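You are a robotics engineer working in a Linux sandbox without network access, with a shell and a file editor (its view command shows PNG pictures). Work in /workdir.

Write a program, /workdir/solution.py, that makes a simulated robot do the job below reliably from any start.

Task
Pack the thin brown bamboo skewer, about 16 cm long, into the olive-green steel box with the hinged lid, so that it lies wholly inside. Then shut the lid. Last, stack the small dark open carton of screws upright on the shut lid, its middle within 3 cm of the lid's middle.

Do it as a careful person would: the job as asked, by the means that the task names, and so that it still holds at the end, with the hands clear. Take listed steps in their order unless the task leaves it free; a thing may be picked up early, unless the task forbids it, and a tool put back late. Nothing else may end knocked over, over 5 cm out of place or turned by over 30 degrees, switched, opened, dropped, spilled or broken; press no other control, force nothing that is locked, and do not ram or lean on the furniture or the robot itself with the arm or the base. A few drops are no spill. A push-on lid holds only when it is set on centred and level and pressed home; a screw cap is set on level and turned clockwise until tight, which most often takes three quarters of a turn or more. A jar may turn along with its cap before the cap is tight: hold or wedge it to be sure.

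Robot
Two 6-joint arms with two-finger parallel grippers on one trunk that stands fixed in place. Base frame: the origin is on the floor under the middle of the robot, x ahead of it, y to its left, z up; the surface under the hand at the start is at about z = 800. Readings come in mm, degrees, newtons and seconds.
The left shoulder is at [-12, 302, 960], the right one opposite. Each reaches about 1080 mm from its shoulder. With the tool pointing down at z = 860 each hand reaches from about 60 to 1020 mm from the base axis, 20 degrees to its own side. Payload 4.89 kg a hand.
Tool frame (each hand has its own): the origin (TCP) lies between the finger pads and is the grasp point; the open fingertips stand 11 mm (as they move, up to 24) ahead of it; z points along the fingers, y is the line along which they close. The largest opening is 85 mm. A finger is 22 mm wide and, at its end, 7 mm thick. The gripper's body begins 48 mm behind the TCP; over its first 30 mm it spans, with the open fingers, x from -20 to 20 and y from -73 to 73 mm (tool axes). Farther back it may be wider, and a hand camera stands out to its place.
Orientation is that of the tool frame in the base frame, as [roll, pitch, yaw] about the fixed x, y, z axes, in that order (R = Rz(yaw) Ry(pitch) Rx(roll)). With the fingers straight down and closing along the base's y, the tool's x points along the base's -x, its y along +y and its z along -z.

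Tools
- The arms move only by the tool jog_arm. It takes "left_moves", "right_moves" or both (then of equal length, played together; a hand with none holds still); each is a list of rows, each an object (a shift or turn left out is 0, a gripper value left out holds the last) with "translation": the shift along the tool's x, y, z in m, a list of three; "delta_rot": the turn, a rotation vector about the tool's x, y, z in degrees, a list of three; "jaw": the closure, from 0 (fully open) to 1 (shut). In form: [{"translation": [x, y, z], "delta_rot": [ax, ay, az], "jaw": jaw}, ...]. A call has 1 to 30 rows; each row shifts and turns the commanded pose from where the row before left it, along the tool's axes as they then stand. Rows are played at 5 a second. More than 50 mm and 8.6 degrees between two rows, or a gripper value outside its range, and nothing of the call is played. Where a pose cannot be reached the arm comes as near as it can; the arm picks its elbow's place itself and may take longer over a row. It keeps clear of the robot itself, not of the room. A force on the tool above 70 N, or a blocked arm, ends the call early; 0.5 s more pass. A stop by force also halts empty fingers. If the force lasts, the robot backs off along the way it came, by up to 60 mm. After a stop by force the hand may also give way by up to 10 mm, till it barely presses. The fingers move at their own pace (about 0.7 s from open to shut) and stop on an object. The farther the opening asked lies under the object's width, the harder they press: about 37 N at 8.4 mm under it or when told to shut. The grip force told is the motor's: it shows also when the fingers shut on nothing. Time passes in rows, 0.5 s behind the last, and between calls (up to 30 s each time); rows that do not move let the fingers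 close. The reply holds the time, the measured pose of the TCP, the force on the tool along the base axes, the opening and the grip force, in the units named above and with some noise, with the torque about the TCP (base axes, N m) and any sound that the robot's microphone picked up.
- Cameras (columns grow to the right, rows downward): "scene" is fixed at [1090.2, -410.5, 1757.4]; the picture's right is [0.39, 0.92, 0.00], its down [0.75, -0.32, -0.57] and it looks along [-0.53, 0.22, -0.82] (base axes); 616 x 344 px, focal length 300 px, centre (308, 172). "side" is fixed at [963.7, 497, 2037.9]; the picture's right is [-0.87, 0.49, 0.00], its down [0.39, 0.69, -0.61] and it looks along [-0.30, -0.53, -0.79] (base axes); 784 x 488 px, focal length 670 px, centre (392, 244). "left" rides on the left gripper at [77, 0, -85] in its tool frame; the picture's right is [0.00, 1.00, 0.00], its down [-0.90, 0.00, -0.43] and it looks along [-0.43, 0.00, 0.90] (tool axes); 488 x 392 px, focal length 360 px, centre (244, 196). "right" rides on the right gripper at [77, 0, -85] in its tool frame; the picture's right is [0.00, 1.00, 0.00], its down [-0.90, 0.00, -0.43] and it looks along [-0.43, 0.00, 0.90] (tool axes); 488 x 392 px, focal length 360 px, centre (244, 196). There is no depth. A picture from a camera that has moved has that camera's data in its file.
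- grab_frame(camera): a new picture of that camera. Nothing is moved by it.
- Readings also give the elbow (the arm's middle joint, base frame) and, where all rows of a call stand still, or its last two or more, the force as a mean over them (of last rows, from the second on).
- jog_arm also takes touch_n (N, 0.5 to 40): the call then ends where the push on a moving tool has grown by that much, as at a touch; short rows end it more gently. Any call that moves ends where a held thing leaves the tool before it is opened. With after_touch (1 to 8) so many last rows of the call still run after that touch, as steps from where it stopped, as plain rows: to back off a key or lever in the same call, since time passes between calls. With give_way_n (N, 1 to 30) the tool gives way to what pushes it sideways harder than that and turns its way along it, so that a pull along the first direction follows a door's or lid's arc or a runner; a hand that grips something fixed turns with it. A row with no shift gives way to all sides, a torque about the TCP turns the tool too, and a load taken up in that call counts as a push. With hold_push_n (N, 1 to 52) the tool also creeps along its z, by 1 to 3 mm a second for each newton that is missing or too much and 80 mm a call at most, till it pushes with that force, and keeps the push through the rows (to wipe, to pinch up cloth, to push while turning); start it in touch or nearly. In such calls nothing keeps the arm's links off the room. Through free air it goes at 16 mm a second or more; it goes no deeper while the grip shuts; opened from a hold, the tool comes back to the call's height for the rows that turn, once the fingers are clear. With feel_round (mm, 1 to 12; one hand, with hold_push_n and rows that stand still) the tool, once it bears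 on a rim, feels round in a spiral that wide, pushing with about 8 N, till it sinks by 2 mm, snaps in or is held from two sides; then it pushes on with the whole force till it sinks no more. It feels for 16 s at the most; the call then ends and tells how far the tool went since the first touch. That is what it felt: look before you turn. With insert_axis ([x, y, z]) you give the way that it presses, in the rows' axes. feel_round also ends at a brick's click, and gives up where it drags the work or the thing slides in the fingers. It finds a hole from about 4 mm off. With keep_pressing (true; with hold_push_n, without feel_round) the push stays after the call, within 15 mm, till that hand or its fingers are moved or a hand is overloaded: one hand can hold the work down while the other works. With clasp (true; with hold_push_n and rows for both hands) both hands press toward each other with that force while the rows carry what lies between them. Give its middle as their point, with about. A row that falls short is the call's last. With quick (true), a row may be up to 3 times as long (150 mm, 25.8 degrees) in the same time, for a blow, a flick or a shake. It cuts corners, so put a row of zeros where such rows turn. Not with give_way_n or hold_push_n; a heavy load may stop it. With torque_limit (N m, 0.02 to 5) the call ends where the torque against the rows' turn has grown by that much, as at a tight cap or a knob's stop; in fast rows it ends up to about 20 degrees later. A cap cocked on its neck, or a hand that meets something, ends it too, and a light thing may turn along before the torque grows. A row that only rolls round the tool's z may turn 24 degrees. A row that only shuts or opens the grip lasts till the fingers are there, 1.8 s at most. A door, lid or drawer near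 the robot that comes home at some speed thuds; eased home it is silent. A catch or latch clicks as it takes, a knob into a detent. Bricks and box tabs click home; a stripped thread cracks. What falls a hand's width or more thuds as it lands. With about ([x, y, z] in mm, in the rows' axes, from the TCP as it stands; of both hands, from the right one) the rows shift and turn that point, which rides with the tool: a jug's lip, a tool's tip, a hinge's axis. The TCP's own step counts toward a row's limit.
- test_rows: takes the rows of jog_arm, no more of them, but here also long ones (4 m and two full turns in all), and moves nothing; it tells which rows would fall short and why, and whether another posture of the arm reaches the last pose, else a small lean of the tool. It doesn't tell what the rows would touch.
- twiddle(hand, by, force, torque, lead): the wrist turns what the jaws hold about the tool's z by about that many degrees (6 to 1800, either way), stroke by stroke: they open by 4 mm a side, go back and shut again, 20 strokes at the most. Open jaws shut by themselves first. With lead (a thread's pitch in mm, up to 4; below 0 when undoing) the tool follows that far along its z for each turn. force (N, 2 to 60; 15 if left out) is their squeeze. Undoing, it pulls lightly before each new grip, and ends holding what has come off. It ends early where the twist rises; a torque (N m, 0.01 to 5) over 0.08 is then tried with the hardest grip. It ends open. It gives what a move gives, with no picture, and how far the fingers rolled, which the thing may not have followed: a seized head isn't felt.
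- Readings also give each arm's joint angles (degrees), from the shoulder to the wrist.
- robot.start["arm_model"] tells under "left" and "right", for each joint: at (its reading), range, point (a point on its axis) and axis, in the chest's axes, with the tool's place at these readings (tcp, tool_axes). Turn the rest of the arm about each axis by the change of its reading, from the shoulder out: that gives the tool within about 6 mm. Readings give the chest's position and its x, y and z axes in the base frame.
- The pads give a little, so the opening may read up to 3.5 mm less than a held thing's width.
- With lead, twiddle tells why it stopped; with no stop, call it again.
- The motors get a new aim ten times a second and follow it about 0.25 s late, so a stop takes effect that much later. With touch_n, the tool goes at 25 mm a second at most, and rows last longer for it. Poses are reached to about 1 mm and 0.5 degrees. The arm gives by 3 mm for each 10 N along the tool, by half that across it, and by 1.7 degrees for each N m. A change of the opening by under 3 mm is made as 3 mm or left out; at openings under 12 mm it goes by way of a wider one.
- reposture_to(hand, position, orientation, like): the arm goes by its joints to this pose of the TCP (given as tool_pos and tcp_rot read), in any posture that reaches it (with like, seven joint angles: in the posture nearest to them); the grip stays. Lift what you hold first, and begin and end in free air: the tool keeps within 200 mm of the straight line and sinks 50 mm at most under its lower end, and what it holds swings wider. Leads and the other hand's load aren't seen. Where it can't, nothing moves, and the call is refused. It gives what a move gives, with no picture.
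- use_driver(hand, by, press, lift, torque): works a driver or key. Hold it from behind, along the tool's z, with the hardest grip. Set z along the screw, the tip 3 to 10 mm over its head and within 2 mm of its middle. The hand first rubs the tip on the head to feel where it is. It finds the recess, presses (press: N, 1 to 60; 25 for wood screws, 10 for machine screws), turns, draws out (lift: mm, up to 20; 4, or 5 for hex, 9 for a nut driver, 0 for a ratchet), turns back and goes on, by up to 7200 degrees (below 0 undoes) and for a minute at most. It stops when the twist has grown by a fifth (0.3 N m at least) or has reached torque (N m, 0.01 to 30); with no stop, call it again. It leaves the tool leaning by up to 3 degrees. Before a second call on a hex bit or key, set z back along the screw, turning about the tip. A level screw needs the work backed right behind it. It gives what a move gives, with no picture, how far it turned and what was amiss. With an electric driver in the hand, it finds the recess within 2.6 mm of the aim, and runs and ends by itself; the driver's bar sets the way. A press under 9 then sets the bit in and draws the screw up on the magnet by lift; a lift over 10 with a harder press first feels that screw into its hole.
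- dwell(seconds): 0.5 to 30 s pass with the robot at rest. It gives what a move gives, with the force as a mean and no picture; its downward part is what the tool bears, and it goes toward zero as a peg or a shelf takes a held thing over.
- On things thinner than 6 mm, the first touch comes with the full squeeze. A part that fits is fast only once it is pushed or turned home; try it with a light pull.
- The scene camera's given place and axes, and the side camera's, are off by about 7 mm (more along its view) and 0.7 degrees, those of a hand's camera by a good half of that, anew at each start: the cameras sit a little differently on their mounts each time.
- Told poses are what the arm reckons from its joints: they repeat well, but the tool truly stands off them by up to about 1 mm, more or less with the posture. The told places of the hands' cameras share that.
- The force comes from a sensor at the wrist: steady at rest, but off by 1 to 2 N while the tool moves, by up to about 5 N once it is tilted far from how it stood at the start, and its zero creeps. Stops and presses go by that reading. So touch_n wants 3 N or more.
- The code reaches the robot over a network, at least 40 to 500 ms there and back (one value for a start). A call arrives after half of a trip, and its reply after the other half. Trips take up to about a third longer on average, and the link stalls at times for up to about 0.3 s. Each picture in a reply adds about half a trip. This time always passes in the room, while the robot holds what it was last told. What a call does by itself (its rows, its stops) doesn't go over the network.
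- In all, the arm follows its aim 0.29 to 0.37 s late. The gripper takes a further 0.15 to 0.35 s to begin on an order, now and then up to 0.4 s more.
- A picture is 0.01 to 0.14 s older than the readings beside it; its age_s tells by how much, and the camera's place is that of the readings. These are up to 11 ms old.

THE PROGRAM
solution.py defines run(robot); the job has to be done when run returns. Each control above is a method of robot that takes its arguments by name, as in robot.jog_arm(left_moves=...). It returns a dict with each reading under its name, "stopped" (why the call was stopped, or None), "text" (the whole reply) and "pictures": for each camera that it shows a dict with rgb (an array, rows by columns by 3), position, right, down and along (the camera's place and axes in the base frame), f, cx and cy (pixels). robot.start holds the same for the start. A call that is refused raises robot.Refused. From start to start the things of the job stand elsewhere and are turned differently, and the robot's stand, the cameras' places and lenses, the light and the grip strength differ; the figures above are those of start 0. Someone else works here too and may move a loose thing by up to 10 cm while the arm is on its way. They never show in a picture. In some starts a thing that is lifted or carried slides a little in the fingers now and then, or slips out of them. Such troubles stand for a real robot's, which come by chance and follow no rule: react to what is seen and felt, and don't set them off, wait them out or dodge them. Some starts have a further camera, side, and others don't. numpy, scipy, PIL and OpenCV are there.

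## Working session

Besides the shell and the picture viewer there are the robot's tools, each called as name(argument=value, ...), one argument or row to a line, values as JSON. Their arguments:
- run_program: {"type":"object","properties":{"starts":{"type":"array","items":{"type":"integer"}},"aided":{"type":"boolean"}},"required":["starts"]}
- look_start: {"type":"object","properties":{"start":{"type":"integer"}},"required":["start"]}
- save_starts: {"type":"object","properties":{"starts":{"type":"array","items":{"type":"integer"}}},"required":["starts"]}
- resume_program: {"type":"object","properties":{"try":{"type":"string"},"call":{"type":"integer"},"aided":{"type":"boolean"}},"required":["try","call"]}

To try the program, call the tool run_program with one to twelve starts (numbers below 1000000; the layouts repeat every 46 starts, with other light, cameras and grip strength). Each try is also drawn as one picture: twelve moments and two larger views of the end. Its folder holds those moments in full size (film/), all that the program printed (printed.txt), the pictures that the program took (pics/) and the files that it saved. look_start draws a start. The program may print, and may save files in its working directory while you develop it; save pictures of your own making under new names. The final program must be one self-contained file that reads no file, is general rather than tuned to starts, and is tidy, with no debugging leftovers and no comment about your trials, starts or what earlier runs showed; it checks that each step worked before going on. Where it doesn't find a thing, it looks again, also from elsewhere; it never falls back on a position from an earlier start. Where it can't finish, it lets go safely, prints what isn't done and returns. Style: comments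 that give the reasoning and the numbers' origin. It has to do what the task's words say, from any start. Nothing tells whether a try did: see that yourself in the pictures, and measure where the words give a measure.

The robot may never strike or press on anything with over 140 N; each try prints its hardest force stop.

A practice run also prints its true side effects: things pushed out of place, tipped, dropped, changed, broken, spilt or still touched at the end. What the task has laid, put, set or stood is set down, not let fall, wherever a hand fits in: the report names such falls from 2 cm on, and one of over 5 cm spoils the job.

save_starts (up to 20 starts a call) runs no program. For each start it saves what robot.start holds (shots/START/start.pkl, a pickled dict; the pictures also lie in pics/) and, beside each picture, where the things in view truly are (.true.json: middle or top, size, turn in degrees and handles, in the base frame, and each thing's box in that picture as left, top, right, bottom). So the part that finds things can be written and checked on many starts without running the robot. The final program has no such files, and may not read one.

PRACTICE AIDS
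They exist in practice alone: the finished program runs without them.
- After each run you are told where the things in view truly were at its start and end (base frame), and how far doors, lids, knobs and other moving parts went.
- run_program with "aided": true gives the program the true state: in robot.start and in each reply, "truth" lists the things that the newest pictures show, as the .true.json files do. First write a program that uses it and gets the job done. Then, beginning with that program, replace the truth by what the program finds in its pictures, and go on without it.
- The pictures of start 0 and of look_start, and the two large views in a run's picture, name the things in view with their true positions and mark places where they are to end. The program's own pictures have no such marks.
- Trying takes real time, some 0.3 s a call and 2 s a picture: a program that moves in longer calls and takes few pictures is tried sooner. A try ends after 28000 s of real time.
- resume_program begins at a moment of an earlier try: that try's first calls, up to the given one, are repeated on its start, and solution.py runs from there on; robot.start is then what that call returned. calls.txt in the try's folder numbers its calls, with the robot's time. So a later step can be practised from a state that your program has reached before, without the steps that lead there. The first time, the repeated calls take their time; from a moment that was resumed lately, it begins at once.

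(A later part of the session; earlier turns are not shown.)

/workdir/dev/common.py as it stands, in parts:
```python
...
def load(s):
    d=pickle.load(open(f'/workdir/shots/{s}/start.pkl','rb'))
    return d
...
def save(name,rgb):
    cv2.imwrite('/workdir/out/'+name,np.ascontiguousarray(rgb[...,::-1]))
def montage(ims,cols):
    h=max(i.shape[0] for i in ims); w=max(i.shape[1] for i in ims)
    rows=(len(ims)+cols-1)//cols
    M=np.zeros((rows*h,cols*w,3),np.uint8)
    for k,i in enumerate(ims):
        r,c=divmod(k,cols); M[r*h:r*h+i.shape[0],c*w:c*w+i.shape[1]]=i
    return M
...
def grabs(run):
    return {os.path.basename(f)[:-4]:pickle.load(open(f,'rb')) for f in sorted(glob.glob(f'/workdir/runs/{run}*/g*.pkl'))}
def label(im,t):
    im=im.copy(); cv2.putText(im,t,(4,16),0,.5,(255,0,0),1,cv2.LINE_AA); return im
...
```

```bash
cd /workdir; cat dev/parts/10_see.py
```

```text
# ----------------------------------------------------------------------------- seeing
def ramp(value, zero, one):
    return np.clip((value - zero) / (one - zero), 0, 1)


def bench_white(rgb):
    """Colour of the white bench in this picture: the brighter half of its nearly grey pixels."""
    px = rgb[::4, ::4].reshape(-1, 3) + 1.0
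    grey = px[(px.max(1) < 1.45 * px.min(1)) & (px.mean(1) > 60)]
    if len(grey) < 100:
        return np.full(3, 190.0)
    return np.median(grey[grey.mean(1) >= np.median(grey.mean(1))], axis=0)


class View:
    """One picture with its camera, and maps of the colours that matter."""

    def __init__(self, picture, shift=np.zeros(3), blockers=()):
        """shift corrects the camera's place; blockers are convex solids in front of the lens."""
        self.camera = Pose(np.asarray(picture["position"], float) + shift,
                           np.column_stack([picture[k] for k in ("right", "down", "along")]))
        self.f, self.centre = picture["f"], np.array([picture["cx"], picture["cy"]]) - 0.5
        rgb = cv2.GaussianBlur(np.asarray(picture["rgb"], np.float32), (0, 0), 0.7)
        # Dividing by the bench's white takes out exposure and colour cast.
        rgb = ((rgb + 4) / (bench_white(rgb) + 4)).astype(np.float32)
        self.light = np.ascontiguousarray(rgb[..., 1])
        red, blue = np.log(rgb[..., 0] / self.light), np.log(rgb[..., 2] / self.light)
        # In log ratios to green, (red, blue) is about (-0.04, -0.25) for the olive paint,
        # (0.25, -0.4) for bamboo and the wooden floor, and (0, 0) for all grey things.
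        self.olive = (ramp(blue, -0.04, -0.14) * ramp(red, 0.12, 0.05) * ramp(red, -0.22, -0.14)
                      * ramp(self.light, 0.9, 0.75))
        self.brown = np.clip(np.minimum(red, -0.8 * blue), 0, 0.3)
        self.dark = ramp(self.light, 0.8, 0.5)
        self.grey = ramp(np.hypot(red, blue), 0.2, 0.1)
        self.free = np.ones(self.light.shape, np.float32)
        for solid in blockers:
            cv2.fillConvexPoly(self.free, cv2.convexHull(np.int32(self.project(solid))), 0)

    def project(self, points):
        c = self.camera.local(points)
        return self.centre + self.f * c[..., :2] / np.maximum(c[..., 2:], 1.0)

    def pixels(self, image, uv):
        """Bilinear values of image at the pixel places uv; 0 outside the picture."""
        flat = np.clip(uv, -10, 10000).reshape(-1, 2).astype(np.float32)
        rows = np.resize(flat, (len(flat) // 1000 + 1, 1000, 2))    # remap wants a 2-d block
        values = cv2.remap(np.float32(image), rows, None, cv2.INTER_LINEAR)
        return values.ravel()[:len(flat)].reshape(uv.shape[:-1])

    def sample(self, image, points):
        return self.pixels(image, self.project(points))

    def sees(self, points):
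        return self.sample(self.free, points) > 0.99


def outline(view, solids):
    """Points on the visible silhouette of the convex solids, and its outward picture normals."""
    flat = [view.project(s).astype(np.float32) for s in solids]
    hulls = [cv2.convexHull(uv, returnPoints=False).ravel() for uv in flat]
    points, normals = [np.zeros((0, 3))], [np.zeros((0, 2))]
    for k, (solid, uv, hull) in enumerate(zip(solids, flat, hulls)):
        others = [flat[m][hulls[m]] for m in range(len(solids)) if m != k]
        for i, j in zip(hull, np.roll(hull, -1)):
            count = min(int(np.linalg.norm(uv[j] - uv[i]) / 5), 60)      # a point in 5 pixels
            if count < 2:
                continue
            normal = unit([uv[j, 1] - uv[i, 1], uv[i, 0] - uv[j, 0]])
            normal *= np.sign(normal @ (uv[i] - uv.mean(0)))
            edge = np.linspace(solid[i], solid[j], count + 2)[1:-1]
            beyond = view.project(edge) + 3 * normal
            keep = view.pixels(view.free, beyond) * view.pixels(view.free, beyond - 6 * normal) > 0.99
            for other in others:
                keep &= [cv2.pointPolygonTest(other, tuple(b), False) < 0 for b in beyond]
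            points.append(edge[keep])
            normals.append(np.tile(normal, (keep.sum(), 1)))
    return np.vstack(points), np.vstack(normals)


def contrast(view, image, points, normals, gap):
    """How much higher image is just inside the outline than just outside it, point by point."""
    uv = view.project(points)
    seen = view.pixels(view.free, uv + gap * normals) * view.pixels(view.free, uv - gap * normals)
    return seen * (view.pixels(image, uv - gap * normals) - view.pixels(image, uv + gap * normals))


def fit_outline(view, image, shape, pose, span):
    """Slide and turn an upright thing by up to about span till its outline lies on image's edges.

    shape(pose) gives its convex solids. Returns the pose, and the contrast and place in the
    thing's frame of each point of the outline.
    """
    step = span / 4
    per_mm = view.f / max(view.camera.local(pose.p)[2], 50.0)
    for reach in (4, 2, 2, 2, 2, 2):
        points, normals = outline(view, shape(pose))
        if len(points) < 12:
            return pose, np.zeros(0), np.zeros((0, 3))
        gap = np.clip(0.8 * step * per_mm, 1.2, 8)       # wide enough to bridge a step of the search
        ticks = np.arange(-reach, reach + 1) * step
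        yaws = np.degrees(ticks / np.linalg.norm((points - pose.p)[:, :2], axis=1).max())
        shifts = lattice(ticks, ticks, [0])
        moved = spun(points - pose.p, yaws)[:, None] + (pose.p + shifts)[None, :, None]
        score = np.clip(contrast(view, image, moved, normals, gap), -0.1, 0.5).mean(-1)
        i, j = np.unravel_index(score.argmax(), score.shape)
        pose = Pose(pose.p + shifts[j], rot(Z, yaws[i]) @ pose.R)
        step /= 2
    points, normals = outline(view, shape(pose))
    return pose, contrast(view, image, points, normals, 2.0), pose.local(points)


def finger_solids(tool, opening, margin=0.0):
    """The two finger pads; with a margin, all that the fingers may hide from the hand's camera."""
    solids = []
    for sign in (-1, 1):
        inner, tip = opening / 2 - margin, tip_length(opening) + margin
        ends = (-PAD_HALF_WIDTH - margin, PAD_HALF_WIDTH + margin)
        points = lattice(ends, (inner, inner + PAD_THICKNESS + 3 * margin), (tip - 25, tip))
        if margin:
            points = np.vstack([points, lattice((-20, 20), (inner - 12, 75), (-45,))])
        solids.append(tool.at(points * [1, sign, 1]))
    return solids


def camera_shift(picture, tool, opening):
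    """Error of the hand camera's told place, in tool axes, from where the finger pads show.

    The mount is off by some 4 mm, as much as the play of the grasps. Returns the shift and the
    share of the pads' outline that was found.
    """
    view = View(picture)
    points, normals = outline(view, finger_solids(tool, opening))
    # Only the tips and the pads' far inner edges stand out against the background.
    local = tool.local(points)
    keep = (local[:, 2] > tip_length(opening) - 0.1) | (
        (local[:, 0] < 0) & (np.abs(local[:, 1]) < opening / 2 + 0.1))
    points, normals, shift = points[keep], normals[keep], np.zeros(3)
    for step, reach in ((1.5, 7), (0.7, 2), (0.35, 2), (0.17, 2)):
        ticks = np.arange(-reach, reach + 1) * step
        shifts = shift + lattice(ticks, ticks, ticks)
        found = contrast(view, -view.light, points - (shifts @ tool.R.T)[:, None], normals, 1 + 2 * step)
        best = np.clip(found, -0.1, 0.25).mean(1).argmax()
        shift = shifts[best]
    return shift, np.mean(found[best] > 0.1)


def agreed(views, image_of, points):
    """Mean of image_of(view) at the points over the views that show them; 0 where none does."""
    seen = sum(v.sees(points).astype(float) for v in views)
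    return sum(v.sample(image_of(v) * v.free, points) for v in views) / np.maximum(seen, 1)


def best_places(score_at, seeds, yaws, z, apart):
    """The (score, pose) pairs that score_at(places, yaw) rates best, each apart from the others."""
    if not len(seeds):
        return []
    score = np.array([score_at(seeds, yaw) for yaw in yaws])
    found = []
    for j in np.argsort(-score.max(0)):
        if all(np.linalg.norm(seeds[j, :2] - pose.p[:2]) > apart for _, pose in found):
            i = score[:, j].argmax()
            found.append((score[i, j], Pose.upright(*seeds[j, :2], z, yaws[i])))
    return found


def bench_grid(step, z):
    return lattice(np.arange(*REACH[0], step), np.arange(*REACH[1], step), [z])


def box_solids(box, angle):
    return [box.at(corners(Z * BOX_HALF[2], BOX_HALF)),
            lid_frame(box, angle).at(corners(LID_MIDDLE, LID_HALF))]


def guess_box(views, angle):
    """Rough poses of the box, best first: where its body and lid would be olive in all views."""
    body = lattice((-92, -46, 0, 46, 92), (-52, 0, 52), (8, 45, 80))
    plate = LID_MIDDLE + lattice((-92, -46, 0, 46, 92), (-52, -20, 20, 50), (0,))
    model = np.vstack([body, lid_frame(Pose(np.zeros(3), np.eye(3)), angle).at(plate)])
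    grid = bench_grid(10, TABLE_Z)
    core = agreed(views, lambda v: v.olive, grid[:, None] + lattice((-25, 25), (-25, 25), (30, 60))).mean(1)
    seeds = grid[core > max(0.25, 0.6 * core.max())]

    def score_at(places, yaw):
        return agreed(views, lambda v: v.olive, places[:, None] + model @ rot(Z, yaw).T).mean(1)

    return [pose for score, pose in best_places(score_at, seeds, np.arange(0, 360, 6), TABLE_Z, 150)
            if score > 0.3]


def fit_box(view, box, angle, span):
    """The box's pose in a near view, and the share of its outline that shows as an edge."""
    # Olive parts it from the floor; darkness from the bench where glare washes the colour out.
    image = 0.6 * view.olive + 0.8 * np.clip(1 - view.light, 0, 0.7)
    box, found, _ = fit_outline(view, image, lambda pose: box_solids(pose, angle), box, span)
    return box, (np.mean(found > 0.25) if len(found) >= 30 else 0.0)


def guess_carton(views, z=TABLE_Z):
    """Rough poses of dark grey things of the carton's size with bare bench round them, best first."""
    inside = lattice((-42, -14, 14, 42), (-22, 0, 22), (10, 40))
    around = np.vstack([lattice((-45, -15, 15, 45), (-50, 50), (0,)), lattice((-70, 70), (-25, 0, 25), (0,))])
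    grid = bench_grid(8, z)
    core = agreed(views, lambda v: v.dark * v.grey, grid[:, None] + lattice((-12, 12), (-12, 12), (10, 40)))
    seeds = grid[core.mean(1) > 0.55]

    def score_at(places, yaw):
        turned = rot(Z, yaw).T
        full = agreed(views, lambda v: v.dark * v.grey, places[:, None] + inside @ turned).mean(1)
        # The thing itself hides the bench behind it, so one view that shows it bare is enough.
        bare = np.max([v.sample(1 - v.dark * v.grey, places[:, None] + around @ turned) for v in views], axis=0)
        return full * bare.mean(1) ** 2

    return [pose for score, pose in best_places(score_at, seeds, np.arange(0, 180, 15), z, 70) if score > 0.3]


def fit_carton(view, carton, span):
    """The carton's pose from its pale rim round the dark inside, and the share found of the worst side."""
    carton, found, local = fit_outline(view, -view.light, lambda pose: [pose.at(corners(Z * RIM_HEIGHT, RIM_HALF))],
                                       carton, span)
    sides = [sign * local[:, k] > RIM_HALF[k] - 0.1 for k in (0, 1) for sign in (-1, 1)]
    return carton, min(np.mean(found[side] > 0.08) if side.sum() >= 4 else 0.0 for side in sides)


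class Stick(NamedTuple):
    """A straight brown stretch: its two ends, and for each whether it was seen to end there."""
    ends: np.ndarray
    closed: tuple

    @property
    def length(self):
        return np.linalg.norm(self.ends[1] - self.ends[0])

    @property
    def middle(self):
        return self.ends.mean(0)

    @property
    def direction(self):
        return unit(self.ends[1] - self.ends[0])


def trace_stick(view, start, direction, normal):
    """Follow a thin brown line that passes near start, in the plane with this normal."""
    along, across = np.arange(-200.0, 201.0), np.arange(-6, 6.1, 0.5)
    for _ in range(3):
        sideways = np.cross(normal, direction)
        strip = start + along[:, None, None] * direction + across[:, None] * sideways
        brown = view.sample(view.brown, strip)
        flank = np.maximum(brown[:, :3].mean(1), brown[:, -3:].mean(1))
        ridge = np.maximum(brown - flank[:, None], 0)
        seen = view.sees(strip[:, 8:17]).all(1)
        height = ridge[:, 6:19].max(1) * seen
        level = np.percentile(height[np.abs(along) < 25], 75)
        if level < 0.04:
            return None
        # Glare may break the line for a few mm; longer gaps end it.
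        on = cv2.morphologyEx(np.uint8(height > 0.35 * level)[:, None], cv2.MORPH_CLOSE, np.ones((9, 1))).ravel()
        runs = np.split(np.flatnonzero(on), np.flatnonzero(np.diff(np.flatnonzero(on)) > 1) + 1)
        run = max(runs, key=lambda r: np.sum(np.abs(along[r]) < 40))
        if len(run) < 25:
            return None
        weight = ridge[run] ** 2
        offset = weight @ across / (weight.sum(1) + 1e-9)
        slope, intercept = np.polyfit(along[run], offset, 1, w=height[run] + 1e-6)
        ends = np.array([start + s * direction + (intercept + slope * s) * sideways for s in along[run[[0, -1]]]])
        start, direction = ends.mean(0), unit(ends[1] - ends[0])
    if np.percentile(np.abs(offset - intercept - slope * along[run]), 85) > 1.2:
        return None                                        # bent like a wire
    closed = (bool(seen[max(run[0] - 6, 0)]), bool(seen[min(run[-1] + 6, len(along) - 1)]))
    return Stick(ends, closed)


def find_sticks(view, z, centre, radius):
    """Thin straight brown lines at height z within radius of centre, the skewer's length first."""
    ticks = np.arange(-radius, radius, 1.5)
    plane = np.stack(np.broadcast_arrays(centre[0] + ticks[:, None], centre[1] + ticks, z), -1)
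    brown = view.sample(view.brown * view.free, plane)
    # A top-hat 13 mm wide keeps thin lines and drops wide brown things such as the floor.
    thin = cv2.morphologyEx(brown, cv2.MORPH_TOPHAT, cv2.getStructuringElement(cv2.MORPH_ELLIPSE, (9, 9)))
    count, labels, stats, _ = cv2.connectedComponentsWithStats(np.uint8(thin > 0.05))
    sticks = []
    for k in range(1, count):
        if np.hypot(*stats[k, 2:4]) * 1.5 < 30:
            continue
        points = plane[labels == k]
        direction = np.linalg.svd(points - points.mean(0), full_matrices=False)[2][0]
        stick = trace_stick(view, points.mean(0), direction, Z)
        if stick and 50 < stick.length < SKEWER_LENGTH + 20:
            sticks.append(stick)
    return sorted(sticks, key=lambda s: abs(s.length - SKEWER_LENGTH))
```

```bash
cd /workdir; cat dev/kin.py dev/mot.py dev/common.py dev/lib.py
```

```text
import numpy as np
from scipy.spatial.transform import Rotation as Rot
Z=np.array([0,0,1.])
def rot(axis,deg):
    a=np.radians(deg); x,y,z=axis
    K=np.array([[0,-z,y],[z,0,-x],[-y,x,0]])
    return np.eye(3)+np.sin(a)*K+(1-np.cos(a))*K@K
def unit(v): return np.asarray(v,float)/np.linalg.norm(v)
class Arm:
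    def __init__(s,start,side):
        m=start['arm_model'][side]; A=np.array(start['chest axes']).T; o=np.array(start['chest position'])
        s.idx=[i for i,r in enumerate(m['range']) if r[1]>r[0]]
        s.at=np.array(m['at'])[s.idx]; s.rng=np.array(m['range'])[s.idx]
        s.pt=np.array(m['point'])[s.idx]@A.T+o; s.ax=np.array([unit(A@m['axis'][i]) for i in s.idx])
        s.tcp=A@m['tcp']+o; s.R=Rot.from_matrix(A@np.array(m['tool_axes']).T).as_matrix()
    def fk(s,q):
        R=np.eye(3);t=np.zeros(3);P=[];W=[]
        for p,a,d in zip(s.pt,s.ax,q-s.at):
            P.append(R@p+t);W.append(R@a)
            r=rot(a,d); t=t+R@(p-r@p); R=R@r
        return R@s.tcp+t,R@s.R,np.array(P),np.array(W)
    def ik(s,p,R,q):
        q=q.copy()
        for it in range(40):
            p0,R0,P,W=s.fk(q)
            e=np.r_[p-p0,200*Rot.from_matrix(R@R0.T).as_rotvec()]
            if np.abs(e).max()<.2: return q
            J=np.c_[np.cross(W,p0-P),200*W].T
            d=np.degrees(J.T@np.linalg.solve(J@J.T+50*np.eye(6),e))
            q+=d*min(1,30/np.abs(d).max()); q[2]=max(q[2],2)
        return None
    def spheres(s,q):
        p,R,P,W=s.fk(q)
        n=W[1]; sg=np.sign((P[1]-P[0])@n); 
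        e1=P[2]+n*((P[1]-P[2])@n); w3=P[5]-100*R[:,2]
        segs=[(P[1],e1,52),(e1,P[2],58),(P[2],P[3],42),(P[3],P[4],44),(P[4],w3,44),(w3,p-85*R[:,2],44),(p+R@[77,0,-85],p+R@[60,0,-100],28)]
        C=[];r=[]
        for a,b,rad in segs:
            k=int(np.linalg.norm(b-a)/15)+2
            C.append(np.linspace(a,b,k)); r+= [rad]*k
        return np.vstack(C),np.array(r)
def boxdist(C,c,R,h):
    d=np.abs((C-c)@R)-h
    return np.linalg.norm(np.maximum(d,0),axis=1)+np.minimum(d.max(1),0)
def obstacles(x,y,yaw,ang=105):
    R=rot(Z,yaw); o=np.array([x,y,800.])
    L=R@rot([1,0,0],-ang)
    piv=o+R@[0,63,86]
    return [(o+[0,0,43],R,np.array([100,60,43])),(piv+L@[0,-64,2],L,np.array([102,64,3])),(piv+L@[0,-103,18],L,np.array([45,5,18]))]
from kin import *
import pickle
def pose_of(r,side):
    return np.array(r[side+'_tool_pos']),Rot.from_euler('xyz',r[side+'_tcp_rot'],degrees=True).as_matrix()
def down(x):
    x=unit([x[0],x[1],0]); return np.c_[x,np.cross(-Z,x),-Z]
class Bot:
    def __init__(s,robot):
        s.robot=robot; s.r=robot.start; s.arm={k:Arm(s.r,k) for k in('left','right')} if 'arm_model' in s.r else None; s.n=0; s.cmd={k:pose_of(s.r,k) for k in('left','right')}
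    def q(s,side): return np.array(s.r[side+'_joint angles'])[s.arm[side].idx]
    def pose(s,side): return pose_of(s.r,side)
    def show(s,side,tag):
        r=s.r; print(tag,r['clock'],r[side+'_tool_pos'],r[side+'_tcp_rot'],'F',r[side+'_force'],'T',r[side+'_wrist_torque'],'w',r[side+'_grip_width'],r[side+'_grasp_force'],'stop',(r['stopped'] or '')[:90],[l for l in r['text'].split('\n') if not l.startswith(('left','right','chest','clock','stopped in'))])
    def follow(s,side,poses,jaw=None,**kw):
        p,R=s.cmd[side]; rows=[]
        for p1,R1 in poses:
            row={'translation':(R.T@(p1-p)/1000).tolist(),'delta_rot':np.degrees(Rot.from_matrix(R.T@R1).as_rotvec()).tolist()}
            if jaw is not None: row['jaw']=jaw
            rows.append(row); p,R=p1,R1
        for i in range(0,len(rows),30):
            s.r=s.robot.jog_arm(**{side+'_moves':rows[i:i+30]},**kw)
            if s.r['stopped']: break
        s.cmd[side]=(p,R)
        if s.r['stopped']: s.cmd[side]=s.pose(side)
        if 0: print('   err',np.round(s.pose(side)[0]-p,1),np.round(np.degrees(Rot.from_matrix(R.T@s.pose(side)[1]).as_rotvec()),1),len(rows))
    def line(s,side,p1,R1=None,step=30,**kw):
        p,R=s.cmd[side]; R1=R if R1 is None else R1
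        v=Rot.from_matrix(R.T@R1).as_rotvec(); n=int(max(np.linalg.norm(p1-p)/step,np.degrees(np.linalg.norm(v))/6))+1
        s.follow(side,[(p+(p1-p)*t,R@Rot.from_rotvec(v*t).as_matrix()) for t in np.arange(1,n+1)/n],**kw)
    def joint(s,side,p1,R1,**kw):
        A=s.arm[side]; q0=s.q(side); q1=A.ik(np.array(p1,float),R1,q0); q1[5]=(q1[5]+180)%360-180
        0 and print('   q',np.round(q0),np.round(q1))
        n=4
        while True:
            P=[A.fk(q0+(q1-q0)*t)[:2] for t in np.arange(n+1)/n]
            if all(np.linalg.norm(a[0]-b[0])<42 and np.degrees(Rot.from_matrix(a[1].T@b[1]).magnitude())<7.5 for a,b in zip(P,P[1:])): break
            n+=2
        s.follow(side,P[1:],**kw)
    def jaw(s,side,j,n=1):
        s.r=s.robot.jog_arm(**{side+'_moves':[{'jaw':j}]*n})
    def grab(s,cam,tag):
        r=s.robot.grab_frame(camera=cam); r=dict(s.r,**r)
        pickle.dump({k:v for k,v in r.items()},open('g%02d_%s_%s.pkl'%(s.n,cam,tag),'wb')); s.n+=1
        return r
def thing(r,name):
    return [t for t in r['truth'] if t['name']==name][0]
import pickle, json, glob, os, numpy as np, cv2
def load(s):
    d=pickle.load(open(f'/workdir/shots/{s}/start.pkl','rb'))
    return d
def truth(s):
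    T={}
    for f in glob.glob(f'/workdir/shots/{s}/pics/*.true.json'):
        cam=f.split('_')[-1].split('.')[0]
        for t in json.load(open(f))['things']:
            T.setdefault(t['name'],dict(t,cams=[]))['cams'].append(cam)
    return T
def starts():
    return sorted(int(x) for x in os.listdir('/workdir/shots'))
def save(name,rgb):
    cv2.imwrite('/workdir/out/'+name,np.ascontiguousarray(rgb[...,::-1]))
def montage(ims,cols):
    h=max(i.shape[0] for i in ims); w=max(i.shape[1] for i in ims)
    rows=(len(ims)+cols-1)//cols
    M=np.zeros((rows*h,cols*w,3),np.uint8)
    for k,i in enumerate(ims):
        r,c=divmod(k,cols); M[r*h:r*h+i.shape[0],c*w:c*w+i.shape[1]]=i
    return M
def proj(p,X):
    X=np.asarray(X,float)-p['position']
    z=X@p['along']
    return np.stack([p['cx']+p['f']*(X@p['right'])/z,p['cy']+p['f']*(X@p['down'])/z],-1)
def crop(p,X,r,size=400):
    u,v=proj(p,X); d=(np.asarray(X)-p['position'])@p['along']; h=r*p['f']/d
    s=size/(2*h)
    M=np.array([[s,0,size/2-u*s],[0,s,size/2-v*s]])
    return cv2.warpAffine(p['rgb'],M,(size,size),flags=cv2.INTER_CUBIC)
def grabs(run):
    return {os.path.basename(f)[:-4]:pickle.load(open(f,'rb')) for f in sorted(glob.glob(f'/workdir/runs/{run}*/g*.pkl'))}
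def label(im,t):
    im=im.copy(); cv2.putText(im,t,(4,16),0,.5,(255,0,0),1,cv2.LINE_AA); return im
def ray(p,u,v):
    d=p['along']+p['right']*(u-p['cx'])/p['f']+p['down']*(v-p['cy'])/p['f']; return d/np.linalg.norm(d)
def tri(obs):
    A=np.zeros((3,3));b=np.zeros(3)
    for p,u,v in obs:
        d=ray(p,u,v);M=np.eye(3)-np.outer(d,d);A+=M;b+=M@p['position']
    return np.linalg.solve(A,b)
import glob
exec(''.join(open(f).read() for f in sorted(glob.glob('/workdir/dev/parts/*.py'))))
from common import *
def tool_of(d,side): return Pose(np.array(d[side+'_tool_pos']),Rotation.from_euler('xyz',d[side+'_tcp_rot'],degrees=True).as_matrix())
def wrap(a,m=360): return (a+m/2)%m-m/2
```

```bash
cd /workdir; cat dev/e2.py dev/t1.py; cat dev/feas.py
```

```text
def brief(r): print('   ',[{k:v for k,v in t.items() if k in('centre','yaw','tilt','now','handles','foot_top_z')} for t in r['truth'] if t['name'] in('long bamboo skewer','steel battery box','battery box lid','box of wood screws')])
def run(robot):
    B=Bot(robot); S='right'
    sk=thing(robot.start,'long bamboo skewer'); bx=thing(robot.start,'steel battery box')
    B.joint('left',[300,620,1230],down([-1,-.6]))
    u=rot(Z,sk['yaw'])[:,0]; R=down(-u); c=np.array(sk['centre'])
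    B.joint(S,c+[-100,-30,250],R,jaw=.75)
    B.line(S,c+[0,0,32],R); B.show(S,'low')
    B.line(S,c+[0,0,15],R,step=1.5,touch_n=4); B.show(S,'touch')
    for k in range(4):
        B.line(S,B.cmd[S][0]-[0,0,.7]); B.show(S,'press')
        if B.r[S+'_force'][2]>2.5: break
    B.jaw(S,1); B.show(S,'shut')
    p=B.cmd[S][0]
    B.line(S,p+[0,0,60],R,step=10); B.show(S,'lift'); r=B.grab(S,'lift'); brief(r)
    B.line(S,p+[-100,-30,260],R); B.show(S,'up')
    b=np.array(bx['centre']); Rb=down(rot(Z,bx['yaw'])[:,0]); 
    B.joint(S,b+[0,0,260],Rb); B.show(S,'overbox'); r=B.grab(S,'overbox'); brief(r)
    B.line(S,b+[0,0,70],Rb); B.show(S,'rim')
    B.line(S,b+[0,0,-25],Rb,step=3.3,touch_n=4); B.show(S,'in'); r=B.grab(S,'in'); brief(r)
    B.line(S,B.cmd[S][0]+[0,0,2],Rb)
    B.jaw(S,.8); B.show(S,'open')
    B.line(S,b+[0,0,230],Rb,step=15); B.show(S,'out'); r=B.grab(S,'out'); brief(r)
    Rx=rot(Z,bx['yaw']); ax=Rx[:,0]; n=-Rx[:,1]; o=b*[1,1,0]+[0,0,800]
    def lid(a,beta):
        t=np.radians(a); h=o+n*(-63+103*np.cos(t)-32*np.sin(t))+Z*(86+103*np.sin(t)+32*np.cos(t))
        R=rot(ax,-beta)@down(ax); return h-12*R[:,2],R
    p,R=lid(105,25); print(R[:,2],n)
    B.line(S,p-80*R[:,2],R,jaw=.65); B.show(S,'prelid'); r=B.grab(S,'prelid')
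    B.line(S,p,R,step=4,touch_n=4); B.show(S,'atlid'); r=B.grab(S,'atlid'); brief(r); B.grab('scene','atlid')
    B.jaw(S,1); B.show(S,'shut'); r=B.grab(S,'griplid'); brief(r)
    a0=105
    for a1 in (90,75,60,45,30,15,0):
        B.follow(S,[lid(a,a*35/105-10) for a in np.linspace(a0,a1,6)[1:]]); B.show(S,'lid%d'%a1); a0=a1
        if a1 in(60,30,0): r=B.grab(S,'lid%d'%a1); brief(r)
    B.jaw(S,.65); B.show(S,'open')
    B.line(S,b+[0,0,230],Rb,step=15); r=B.grab(S,'shutlid'); brief(r)
    ct=thing(r,'box of wood screws'); c=np.array(ct['centre']); Rc=down(-rot(Z,ct['yaw'])[:,0])
    B.line(S,c+[0,0,200],Rc,jaw=0); r=B.grab(S,'overcarton')
    B.line(S,c+[0,0,60],Rc); r=B.grab(S,'nearcarton')
    B.line(S,c+[0,0,-2],Rc,step=4,touch_n=4); B.show(S,'atcarton'); r=B.grab(S,'atcarton'); brief(r)
    B.jaw(S,1); B.show(S,'shut')
    B.line(S,c+[0,0,160],Rc,step=15); B.show(S,'lift'); r=B.grab(S,'liftcarton'); brief(r)
    g=o-n*15
    B.line(S,g+[0,0,186],Rb,step=15); B.show(S,'overlid'); r=B.grab(S,'overlid'); brief(r)
    B.line(S,g+[0,0,105],Rb,step=3,touch_n=4); B.show(S,'onlid'); r=B.grab(S,'onlid'); brief(r); B.grab('scene','onlid')
    B.jaw(S,0); B.show(S,'open')
    B.line(S,g+[0,0,280],Rb,step=15); B.show(S,'end'); r=B.grab(S,'end'); brief(r)
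from lib import *
import time,sys
E=[];C=[];SH=[]
for s in starts():
    d=load(s);T=truth(s); views={}; t=time.time(); msg=''
    for c,p in d['pictures'].items():
        if c in('left','right'):
            tool=tool_of(d,c); sh,q=camera_shift(p,tool,d[c+'_grip_width']); SH.append([*sh,q])
            views[c]=View(p,tool.R@sh,finger_solids(tool,85,4))
        else: views[c]=View(p)
    vs=[v for k,v in views.items() if k!='side']
    b=T['steel battery box']; g=guess_box(vs,105)
    eb=np.r_[g[0].p[:2]-b['centre'][:2],wrap(g[0].yaw-b['yaw'])]
    msg+=f'box {np.round(eb)} n{len(g)}'
    for c in('left','right'):
        if views[c].sees(np.vstack(box_solids(g[0],105))).mean()>.7:
            f,q=fit_box(views[c],g[0],105,24); e=np.r_[f.p[:2]-b['centre'][:2],wrap(f.yaw-b['yaw'])]; E.append([*e,q])
            if np.abs(e).max()>5 or q<.7: msg+=f' FIT {c} {np.round(e,1)} {q:.2f}'
    ct=T['box of wood screws']; g=guess_carton(vs)
    rank=[i for i,p in enumerate(g) if np.linalg.norm(p.p[:2]-ct['centre'][:2])<30]
    msg+=f' carton rank {rank} of {len(g)}'
    for i,p in enumerate(g):
      for c in('left','right'):
        if views[c].sees(p.at(corners(Z*52,RIM_HALF))).all():
            f,q=fit_carton(views[c],p,20); e=np.r_[f.p[:2]-ct['centre'][:2],wrap(f.yaw-ct['yaw'],180)]
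            if i in rank:
                C.append([*e,q])
                if np.abs(e).max()>6 or q<.6: msg+=f' FIT {c} {np.round(e,1)} {q:.2f}'
            elif q>.4: msg+=f' FALSE {np.round(f.p)} {q:.2f}'
    sk=T['long bamboo skewer']['centre']
    for c,v in views.items():
        st=find_sticks(v,802,[700,0],600)
        msg+=' '+c[:2]+':'+','.join(('%d' if np.linalg.norm(k.middle-sk)<50 else 'x%d')%k.length for k in st)
    print(s,msg,'%.1f'%(time.time()-t))
for n,a in(('box',E),('carton',C),('shift',SH)): a=np.array(a);print(n,len(a),'mean',a.mean(0).round(2),'sd',a.std(0).round(2),'min',a.min(0).round(2),'max',a.max(0).round(2))
from common import *
from kin import *
for s in range(46):
    d=load(s);T=truth(s)
    sk=T['long bamboo skewer'];b=T['steel battery box']
    obs=obstacles(*b['centre'][:2],b['yaw'])
    out=[]
    for side in('right','left'):
        A=Arm(d,side); best=None
        u=rot(Z,sk['yaw'])[:,0]
        for pitch in (0,10,15,20,25,30,35,40):
          for off in (0,-20,-40):
            for roll in (0,-4,4):
                x=-u; R=np.c_[x,np.cross(-Z,x),-Z]; R=R@rot([0,1,0],-pitch)@rot([1,0,0],roll)
                tip=np.array(sk['centre'])+off*u; tip[2]=800+11*np.sin(np.radians(pitch))
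                p=tip-24*R[:,2]
                q=A.ik(p,R,A.at)
                if q is None or q[2]<12: continue
                C,r=A.spheres(q)
                cl=min((boxdist(C,*o)-r).min() for o in obs)
                cost=pitch+abs(off)*.3+abs(roll)+max(0,25-cl)*5
                if best is None or cost<best[0]: best=(round(cost),pitch,off,roll,round(q[2]),round(cl))
          if best and best[0]<pitch+5: break
        out.append(best)
    print(s,out)
```

```bash
cd /workdir; ls runs/006_start2 runs/007_start3; cat runs/006_start2/printed.txt | cut -c1-260 | head -70
```

```text
runs/006_start2:
calls.txt
film
film.png
g00_right_lift.pkl
g01_right_overbox.pkl
g02_right_in.pkl
g03_right_out.pkl
g04_right_prelid.pkl
g05_right_atlid.pkl
g06_scene_atlid.pkl
g07_right_griplid.pkl
g08_right_lid60.pkl
g09_right_lid30.pkl
g10_right_lid0.pkl
g11_right_shutlid.pkl
g12_right_overcarton.pkl
g13_right_nearcarton.pkl
g14_right_atcarton.pkl
g15_right_liftcarton.pkl
g16_right_overlid.pkl
g17_right_onlid.pkl
g18_scene_onlid.pkl
g19_right_end.pkl
pics
printed.txt
solution.py

runs/007_start3:
calls.txt
film
film.png
g00_left_low.pkl
g01_left_shut.pkl
g02_left_lift.pkl
g03_left_up.pkl
pics
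printed.txt
solution.py
   q [ 24. -11.  81.  71.  90.  24.] [-65. -26.  97.  71.  90. -34.]
   err [-0.8 -0.2  0. ] [ 0.1 -0.2  0.1] 16
   q [ 5. -4. 82. 78. 90.  5.] [ 9. 40. 48. 88. 90. 60.]
   err [-0.5 -0.2  1.5] [-0.1 -0.1  0.2] 10
   err [-0.4 -0.9  1.3] [-0.  -0.   0.2] 9
low 10.4 [895.6, -134.9, 835.3] [180.0, 0.0, 128.8] F [0.4, 0.6, -0.3] T [-0.07, 0.07, -0.02] w 21.5 0.0 stop  []
   err [-0.6 -0.5  8.5] [ 0.  -0.1  0.2] 12
touch 13.1 [895.4, -134.5, 825.5] [180.0, 0.1, 128.8] F [0.3, 0.4, 0.6] T [-0.05, 0.04, -0.02] w 21.5 0.0 stop stopped in row 10 (right hand): the force on the tool changed by as much as was asked; the []
   err [0.  0.  0.7] [-0.1  0.   0. ] 1
press 14.1 [895.4, -134.5, 825.5] [179.9, 0.1, 128.8] F [0.5, 0.4, 2.3] T [-0.07, 0.07, -0.02] w 21.5 0.1 stop  []
   err [0.  0.  1.4] [0. 0. 0.] 1
press 15.1 [895.4, -134.5, 825.5] [180.0, 0.1, 128.8] F [0.6, 0.1, 3.2] T [-0.02, 0.05, -0.02] w 21.5 0.1 stop  []
shut 20.9 [895.3, -134.5, 825.6] [179.9, 0.1, 128.8] F [0.7, 0.0, 4.4] T [0.0, 0.11, -0.01] w 4.0 13.4 stop  []
   err [ 0.3  0.3 -0.7] [-0.1 -0.1 -0.3] 7
lift 24.0 [895.7, -134.2, 883.4] [179.9, 0.1, 129.3] F [0.0, 0.1, -0.3] T [-0.01, 0.01, 0.01] w 4.0 12.7 stop  []
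    [{'centre': [898.0, -137.0, 866.0], 'yaw': -51.0, 'tilt': 22, 'foot_top_z': [858.0, 874.0]}, {'centre': [445.0, 48.0, 842.0], 'yaw': 103.0, 'tilt': 0, 'foot_top_z': [800.0, 885.0]}, {'centre': [364.0, 29.0, 949.0], 'handles': [[327.0, 20.0, 977.0]], 'now':
   err [ 0.2 -0.4 -1.1] [-0.2 -0.1 -0.3] 8
up 26.8 [795.6, -164.9, 1083.0] [179.8, 0.1, 129.3] F [0.9, -0.2, 0.1] T [0.04, 0.13, -0.03] w 4.0 12.8 stop  []
   q [ 9. 41. 43. 84. 90. 60.] [ 38.  14.  81.  94.  90. 115.]
   err [-0.8 -1.6 -1. ] [-0.1 -0.2 -0.2] 12
overbox 30.1 [444.2, 46.4, 1101.0] [179.9, 0.2, 103.2] F [0.6, 0.2, -0.6] T [-0.01, 0.09, -0.01] w 4.0 13.5 stop  []
    [{'centre': [444.0, 43.0, 1084.0], 'yaw': -77.0, 'tilt': 22, 'foot_top_z': [1076.0, 1092.0]}, {'centre': [445.0, 48.0, 842.0], 'yaw': 103.0, 'tilt': 0, 'foot_top_z': [800.0, 885.0]}, {'centre': [364.0, 29.0, 949.0], 'handles': [[327.0, 20.0, 977.0]], 'now'
   err [-0.6 -1.3 -0.8] [ 0.1 -0.1 -0.3] 7
rim 32.7 [444.4, 46.7, 911.2] [-179.9, 0.1, 103.3] F [-0.1, -0.4, 0.4] T [0.05, -0.01, -0.01] w 4.0 12.9 stop  []
   err [-0.6 -1.3 13.5] [ 0.3 -0.1 -0.3] 29
in 38.8 [444.4, 46.7, 830.5] [-179.7, 0.1, 103.3] F [0.6, -0.1, 1.6] T [0.0, 0.12, 0.0] w 4.0 13.1 stop stopped in row 27 (right hand): the force on the tool changed by as much as was asked; the []
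    [{'centre': [445.0, 43.0, 813.0], 'yaw': -77.0, 'tilt': 22, 'foot_top_z': [805.0, 822.0]}, {'centre': [445.0, 48.0, 842.0], 'yaw': 104.0, 'tilt': 0, 'foot_top_z': [800.0, 885.0]}, {'centre': [364.0, 28.0, 949.0], 'handles': [[327.0, 20.0, 977.0]], 'now': 1
   err [0.  0.  0.3] [-0.2  0.1 -0.3] 1
open 41.6 [444.6, 46.8, 832.9] [179.9, -0.1, 102.8] F [1.4, 0.7, 0.5] T [-0.08, 0.12, -0.01] w 16.8 0.1 stop  []
   err [-0.9 -0.5  0.5] [-0.3  0.1  0.2] 16
out 45.6 [444.1, 47.5, 1072.5] [179.7, -0.1, 102.8] F [0.2, 0.2, -0.2] T [-0.03, 0.05, -0.02] w 16.8 0.0 stop  []
    [{'centre': [444.0, 43.0, 806.0], 'yaw': -77.0, 'tilt': 17, 'foot_top_z': [804.0, 809.0]}, {'centre': [444.0, 48.0, 842.0], 'yaw': 103.0, 'tilt': 0, 'foot_top_z': [800.0, 885.0]}, {'centre': [364.0, 28.0, 949.0], 'handles': [[327.0, 19.0, 977.0]], 'now': 1
[ 0.41178658  0.09506842 -0.90630779] [ 0.97437006  0.22495105 -0.        ]
   err [-0.6 -0.  -0.2] [-0.5  0.3  0.1] 6
prelid 47.9 [289.0, 12.1, 1060.4] [154.5, -0.3, 103.0] F [2.7, 0.2, -0.1] T [0.01, 0.31, 0.0] w 30.0 0.0 stop  []
   err [-0.3  0.1 -0.1] [-0.3  0.3  0.1] 20
atlid 53.1 [322.3, 19.8, 988.0] [154.7, -0.3, 103.0] F [1.3, 0.3, 0.5] T [-0.05, 0.17, -0.02] w 30.0 0.0 stop  []
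    [{'centre': [444.0, 43.0, 806.0], 'yaw': -77.0, 'tilt': 17, 'foot_top_z': [804.0, 809.0]}, {'centre': [444.0, 48.0, 842.0], 'yaw': 103.0, 'tilt': 0, 'foot_top_z': [800.0, 885.0]}, {'centre': [364.0, 28.0, 949.0], 'handles': [[327.0, 20.0, 978.0]], 'now': 1
shut 55.4 [322.6, 19.8, 988.1] [154.6, -0.3, 102.8] F [3.5, -0.5, 1.5] T [0.04, 0.18, -0.11] w 7.5 38.5 stop  []
    [{'centre': [444.0, 43.0, 806.0], 'yaw': -77.0, 'tilt': 17, 'foot_top_z': [804.0, 809.0]}, {'centre': [444.0, 48.0, 843.0], 'yaw': 104.0, 'tilt': 0, 'foot_top_z': [800.0, 885.0]}, {'centre': [363.0, 28.0, 949.0], 'handles': [[326.0, 19.0, 977.0]], 'now': 1
   err [-0.6 -0.1 -0.4] [-0.1  0.2  0.4] 5
lid90 57.5 [347.8, 25.6, 999.9] [159.9, -0.3, 102.7] F [0.5, 1.5, -1.0] T [-0.06, 0.22, -0.08] w 7.5 38.9 stop  []
   err [-0.7  0.  -0.2] [-0.4  0.1  0.3] 5
lid75 59.4 [375.7, 32.2, 1005.2] [164.6, -0.2, 102.7] F [0.6, 1.1, -1.3] T [0.0, 0.25, 0.0] w 7.5 38.4 stop  []
   err [-0.4  0.3 -0.1] [-0.1  0.2  0.1] 5
lid60 61.2 [404.4, 39.0, 1002.9] [169.9, -0.2, 102.9] F [-1.3, 1.9, -1.6] T [0.04, 0.11, -0.01] w 7.5 39.0 stop  []
    [{'centre': [444.0, 43.0, 806.0], 'yaw': -77.0, 'tilt': 17, 'foot_top_z': [804.0, 809.0]}, {'centre': [444.0, 48.0, 842.0], 'yaw': 104.0, 'tilt': 0, 'foot_top_z': [800.0, 885.0]}, {'centre': [412.0, 40.0, 945.0], 'handles': [[405.0, 38.0, 992.0]], 'now': 6
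   err [-0.6 -0.1  0.1] [-0.3  0.3 -0.1] 5
lid45 63.3 [430.9, 44.8, 993.5] [174.7, -0.3, 103.1] F [-0.2, -1.2, -0.3] T [0.03, 0.09, 0.02] w 7.5 39.3 stop  []
   err [-0.2  0.1  0.5] [-0.2  0.4 -0.2] 5
lid30 65.2 [454.7, 50.4, 977.7] [179.8, -0.4, 103.2] F [-0.9, 2.3, -0.7] T [0.09, 0.02, 0.0] w 7.5 39.0 stop  []
    [{'centre': [445.0, 43.0, 806.0], 'yaw': -77.0, 'tilt': 17, 'foot_top_z': [804.0, 809.0]}, {'centre': [445.0, 47.0, 842.0], 'yaw': 104.0, 'tilt': 0, 'foot_top_z': [800.0, 885.0]}, {'centre': [437.0, 45.0, 922.0], 'handles': [[454.0, 49.0, 967.0]], 'now': 3
   err [-0.2  0.1  1. ] [-0.6  0.4  0.1] 5
lid15 67.3 [473.3, 54.7, 956.5] [-175.6, -0.4, 102.9] F [-1.3, 0.5, -0.9] T [-0.01, 0.02, 0.11] w 7.5 39.0 stop  []
   err [0.2 0.4 1.2] [-0.4  0.1 -0. ] 5
lid0 69.1 [486.2, 57.9, 931.0] [-170.4, -0.1, 103.0] F [-0.9, 0.4, -1.3] T [-0.07, 0.12, 0.19] w 7.5 38.7 stop  []
    [{'centre': [446.0, 43.0, 806.0], 'yaw': -77.0, 'tilt': 17, 'foot_top_z': [804.0, 809.0]}, {'centre': [446.0, 47.0, 842.0], 'yaw': 103.0, 'tilt': 0, 'foot_top_z': [800.0, 885.0]}, {'centre': [448.0, 48.0, 891.0], 'handles': [[484.0, 56.0, 920.0]], 'now': 0
open 70.9 [486.2, 57.9, 931.1] [-170.5, -0.1, 102.9] F [-0.2, 0.0, 0.2] T [0.01, -0.01, 0.01] w 30.0 0.0 stop  ['heard: thud']
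   err [-0.7  0.3  0.2] [-0.5  0.1  0.1] 10
    [{'centre': [446.0, 43.0, 806.0], 'yaw': -77.0, 'tilt': 17, 'foot_top_z': [804.0, 809.0]}, {'centre': [446.0, 47.0, 842.0], 'yaw': 103.0, 'tilt': 0, 'foot_top_z': [800.0, 885.0]}, {'centre': [448.0, 48.0, 890.0], 'handles': [[485.0, 56.0, 919.0]], 'now': -
   err [-1.  -0.6 -0.4] [-0.3  0.5  0.1] 7
   err [-0.1  0.3 -0.3] [-0.4  0.3  0.1] 5
   err [ 0.4  0.5 -0.2] [-0.4  0.3  0.1] 16
atcarton 82.8 [434.4, -146.5, 823.8] [179.6, -0.3, 89.9] F [0.9, 0.4, -0.2] T [-0.03, 0.13, -0.02] w 85.2 0.1 stop  []
    [{'centre': [446.0, 43.0, 806.0], 'yaw': -77.0, 'tilt': 17, 'foot_top_z': [804.0, 809.0]}, {'centre': [446.0, 47.0, 842.0], 'yaw': 103.0, 'tilt': 0, 'foot_top_z': [800.0, 885.0]}, {'centre': [448.0, 48.0, 890.0], 'handles': [[485.0, 56.0, 919.0]], 'now': -
shut 85.2 [434.2, -146.5, 823.9] [179.6, -0.4, 89.9] F [1.0, -0.3, -0.2] T [0.05, 0.1, 0.0] w 72.0 38.5 stop  []
   err [-0.6 -0.1 -0.7] [-0.4  0.3  0.1] 11
lift 88.2 [433.4, -147.1, 985.3] [179.6, -0.3, 89.9] F [-0.3, 0.0, -5.9] T [0.01, -0.05, -0.02] w 72.0 38.5 stop  []
    [{'centre': [446.0, 43.0, 806.0], 'yaw': -77.0, 'tilt': 17, 'foot_top_z': [804.0, 809.0]}, {'centre': [446.0, 47.0, 842.0], 'yaw': 103.0, 'tilt': 0, 'foot_top_z': [800.0, 885.0]}, {'centre': [448.0, 48.0, 890.0], 'handles': [[485.0, 56.0, 919.0]], 'now': -
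   err [-0.2  0.5 -0.6] [-0.5  0.1 -0.1] 13
```

View /workdir/runs/006_start2/film.png

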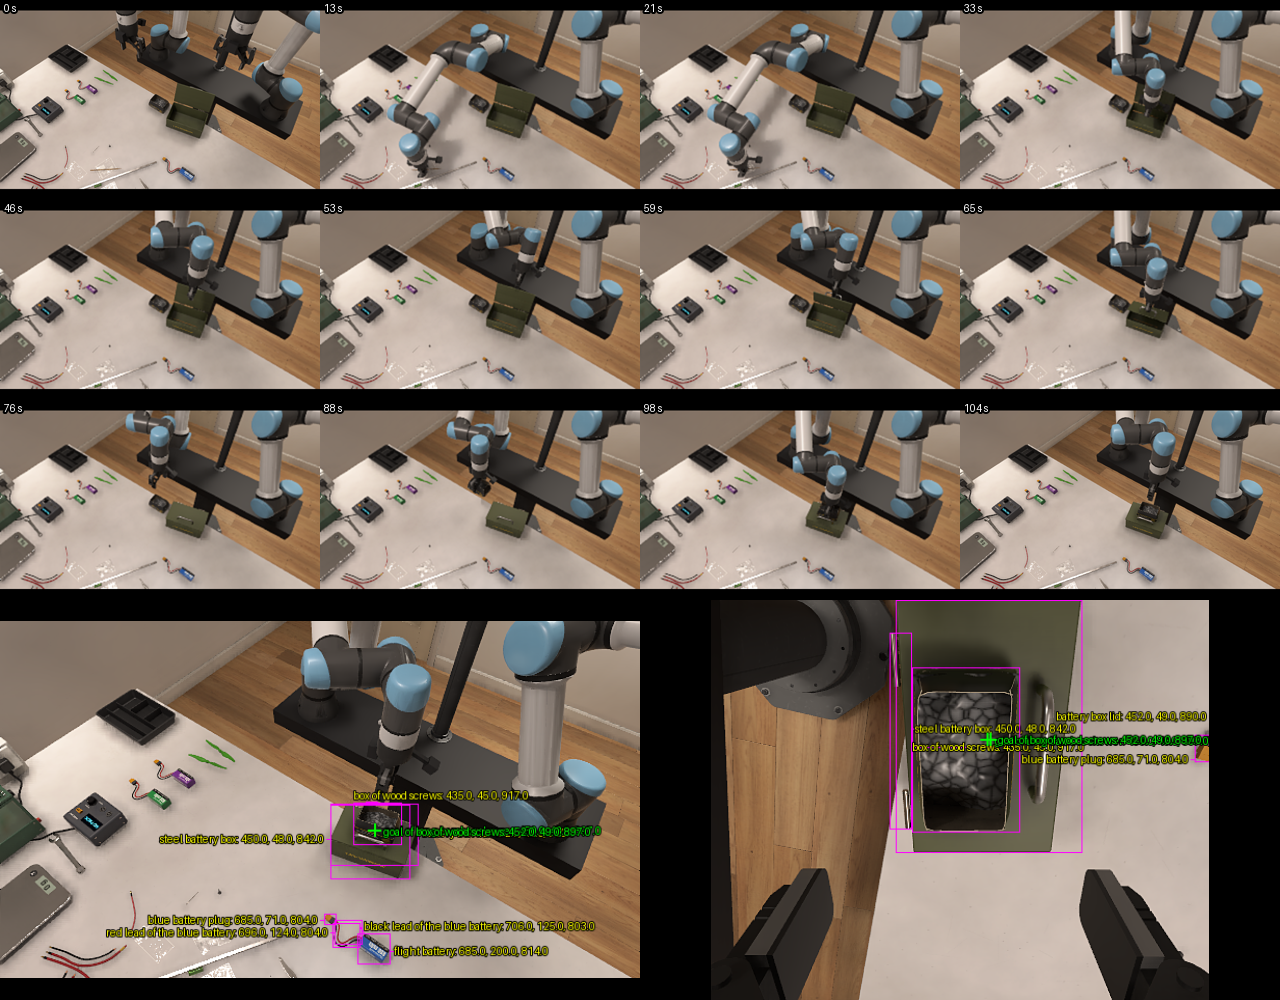

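```bash
cd /workdir/dev; cat > q.py <<'E'
from lib import *
d=load(0)
for s in('left','right'):
    m=d['arm_model'][s]
    for k,v in m.items(): print(s,k,v)
print([k for k in d])
for s in (1,2,3,4,5,6,7): 
    d=load(s); print(s,d['left_tool_pos'],d['left_tcp_rot'],d['right_tool_pos'],d['right_tcp_rot'],d['chest position'],d['arm_model']['left']['point'][0])
G=grabs('006')
ims=[label(g['pictures']['right']['rgb'],k) for k,g in G.items() if 'right' in k and k[:3] in('g00','g01','g02','g03','g04','g05','g11','g12','g13','g15','g16','g19')]
save('m.png',montage(ims,4))
E
python3 q.py
```

```text
left at [31.53, -3.57, 0.0, 84.42, 80.84, 90.0, 31.59]
left range [[-170.0, 170.0], [-95.0, 112.0], [0.0, 0.0], [2.0, 164.0], [-66.0, 273.0], [-170.0, 170.0], [-175.0, 175.0]]
left point [[60.0, 420.0, 0.0], [-12.2, 302.4, 0.0], [-12.2, 302.4, 0.0], [33.8, 427.9, 424.2], [363.7, 225.5, 486.5], [297.3, 117.2, 486.5], [382.5, 64.9, 386.5]]
left axis [[0.0, 0.0, -1.0], [0.5229, 0.8524, 0.0], [0.0, 0.0, 0.0], [0.5229, 0.8524, 0.0], [-0.5229, -0.8524, 0.0], [0.8524, -0.5229, -0.0002], [0.0001, -0.0001, 1.0]]
left slides [False, False, False, False, False, False, False]
left tcp [382.5, 65.0, 244.4]
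left tool_axes [[-1.0, -0.001, 0.0001], [-0.001, 1.0, 0.0001], [-0.0001, 0.0001, -1.0]]
right at [-14.42, -12.09, 0.0, 85.66, 73.5, 90.17, -14.39]
right range [[-170.0, 170.0], [-95.0, 112.0], [0.0, 0.0], [2.0, 164.0], [-66.0, 273.0], [-170.0, 170.0], [-175.0, 175.0]]
right point [[60.0, -420.0, 0.0], [94.4, -286.4, 0.0], [94.4, -286.4, 0.0], [-24.5, -391.1, 415.6], [339.7, -484.7, 526.4], [371.3, -361.7, 526.4], [468.0, -386.9, 426.3]]
right axis [[0.0, 0.0, 1.0], [0.2491, 0.9685, 0.0], [0.0, 0.0, 0.0], [0.2491, 0.9685, 0.0], [-0.2491, -0.9685, 0.0], [-0.9685, 0.2491, 0.0012], [-0.0019, -0.0026, -1.0]]
right slides [False, False, False, False, False, False, False]
right tcp [467.7, -387.2, 284.3]
right tool_axes [[-1.0, 0.0006, 0.0019], [0.0006, 1.0, -0.0026], [-0.0019, -0.0026, -1.0]]
['stopped', 'text', 'clock', 'left_tool_pos', 'left_tcp_rot', 'left_force', 'left_wrist_torque', 'left_grip_width', 'left_grasp_force', 'left_joint angles', 'left_elbow', 'right_tool_pos', 'right_tcp_rot', 'right_force', 'right_wrist_torque', 'right_grip_width', 'right_grasp_force', 'right_joint angles', 'right_elbow', 'chest position', 'chest axes', 'pictures', 'arm_model']
1 [359.7, 145.5, 1266.0] [-180.0, 0.0, -180.0] [375.8, -96.8, 1260.0] [-180.0, 0.0, 180.0] [0.1, -0.1, 959.9] [60.0, 420.0, 0.0]
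2 [362.7, 137.9, 1265.0] [179.9, 0.0, 179.9] [502.8, -248.7, 1220.3] [180.0, 0.0, 179.9] [0.0, 0.1, 959.7] [60.0, 420.0, 0.0]
3 [470.2, 380.1, 1225.0] [180.0, 0.0, 179.9] [415.2, -527.0, 1182.5] [179.9, 0.0, -180.0] [0.1, 0.0, 960.0] [60.0, 420.0, 0.0]
4 [378.1, 413.8, 1213.0] [180.0, 0.0, -180.0] [385.5, 42.2, 1243.0] [180.0, 0.0, -180.0] [0.1, -0.0, 959.8] [60.0, 420.0, 0.0]
5 [437.4, 451.6, 1170.5] [-180.0, 0.0, 180.0] [383.8, 58.0, 1144.6] [-179.8, -0.1, 179.9] [-0.0, 0.1, 960.1] [60.0, 420.0, 0.0]
6 [572.2, 342.7, 1196.5] [-180.0, 0.0, 180.0] [529.8, -183.8, 1188.1] [180.0, 0.0, 180.0] [0.0, -0.1, 959.9] [60.0, 420.0, 0.0]
7 [440.2, 177.9, 1230.0] [-179.8, 0.1, -179.9] [516.5, -218.1, 1169.2] [180.0, 0.0, -180.0] [0.1, -0.1, 960.2] [60.0, 420.0, 0.0]
```

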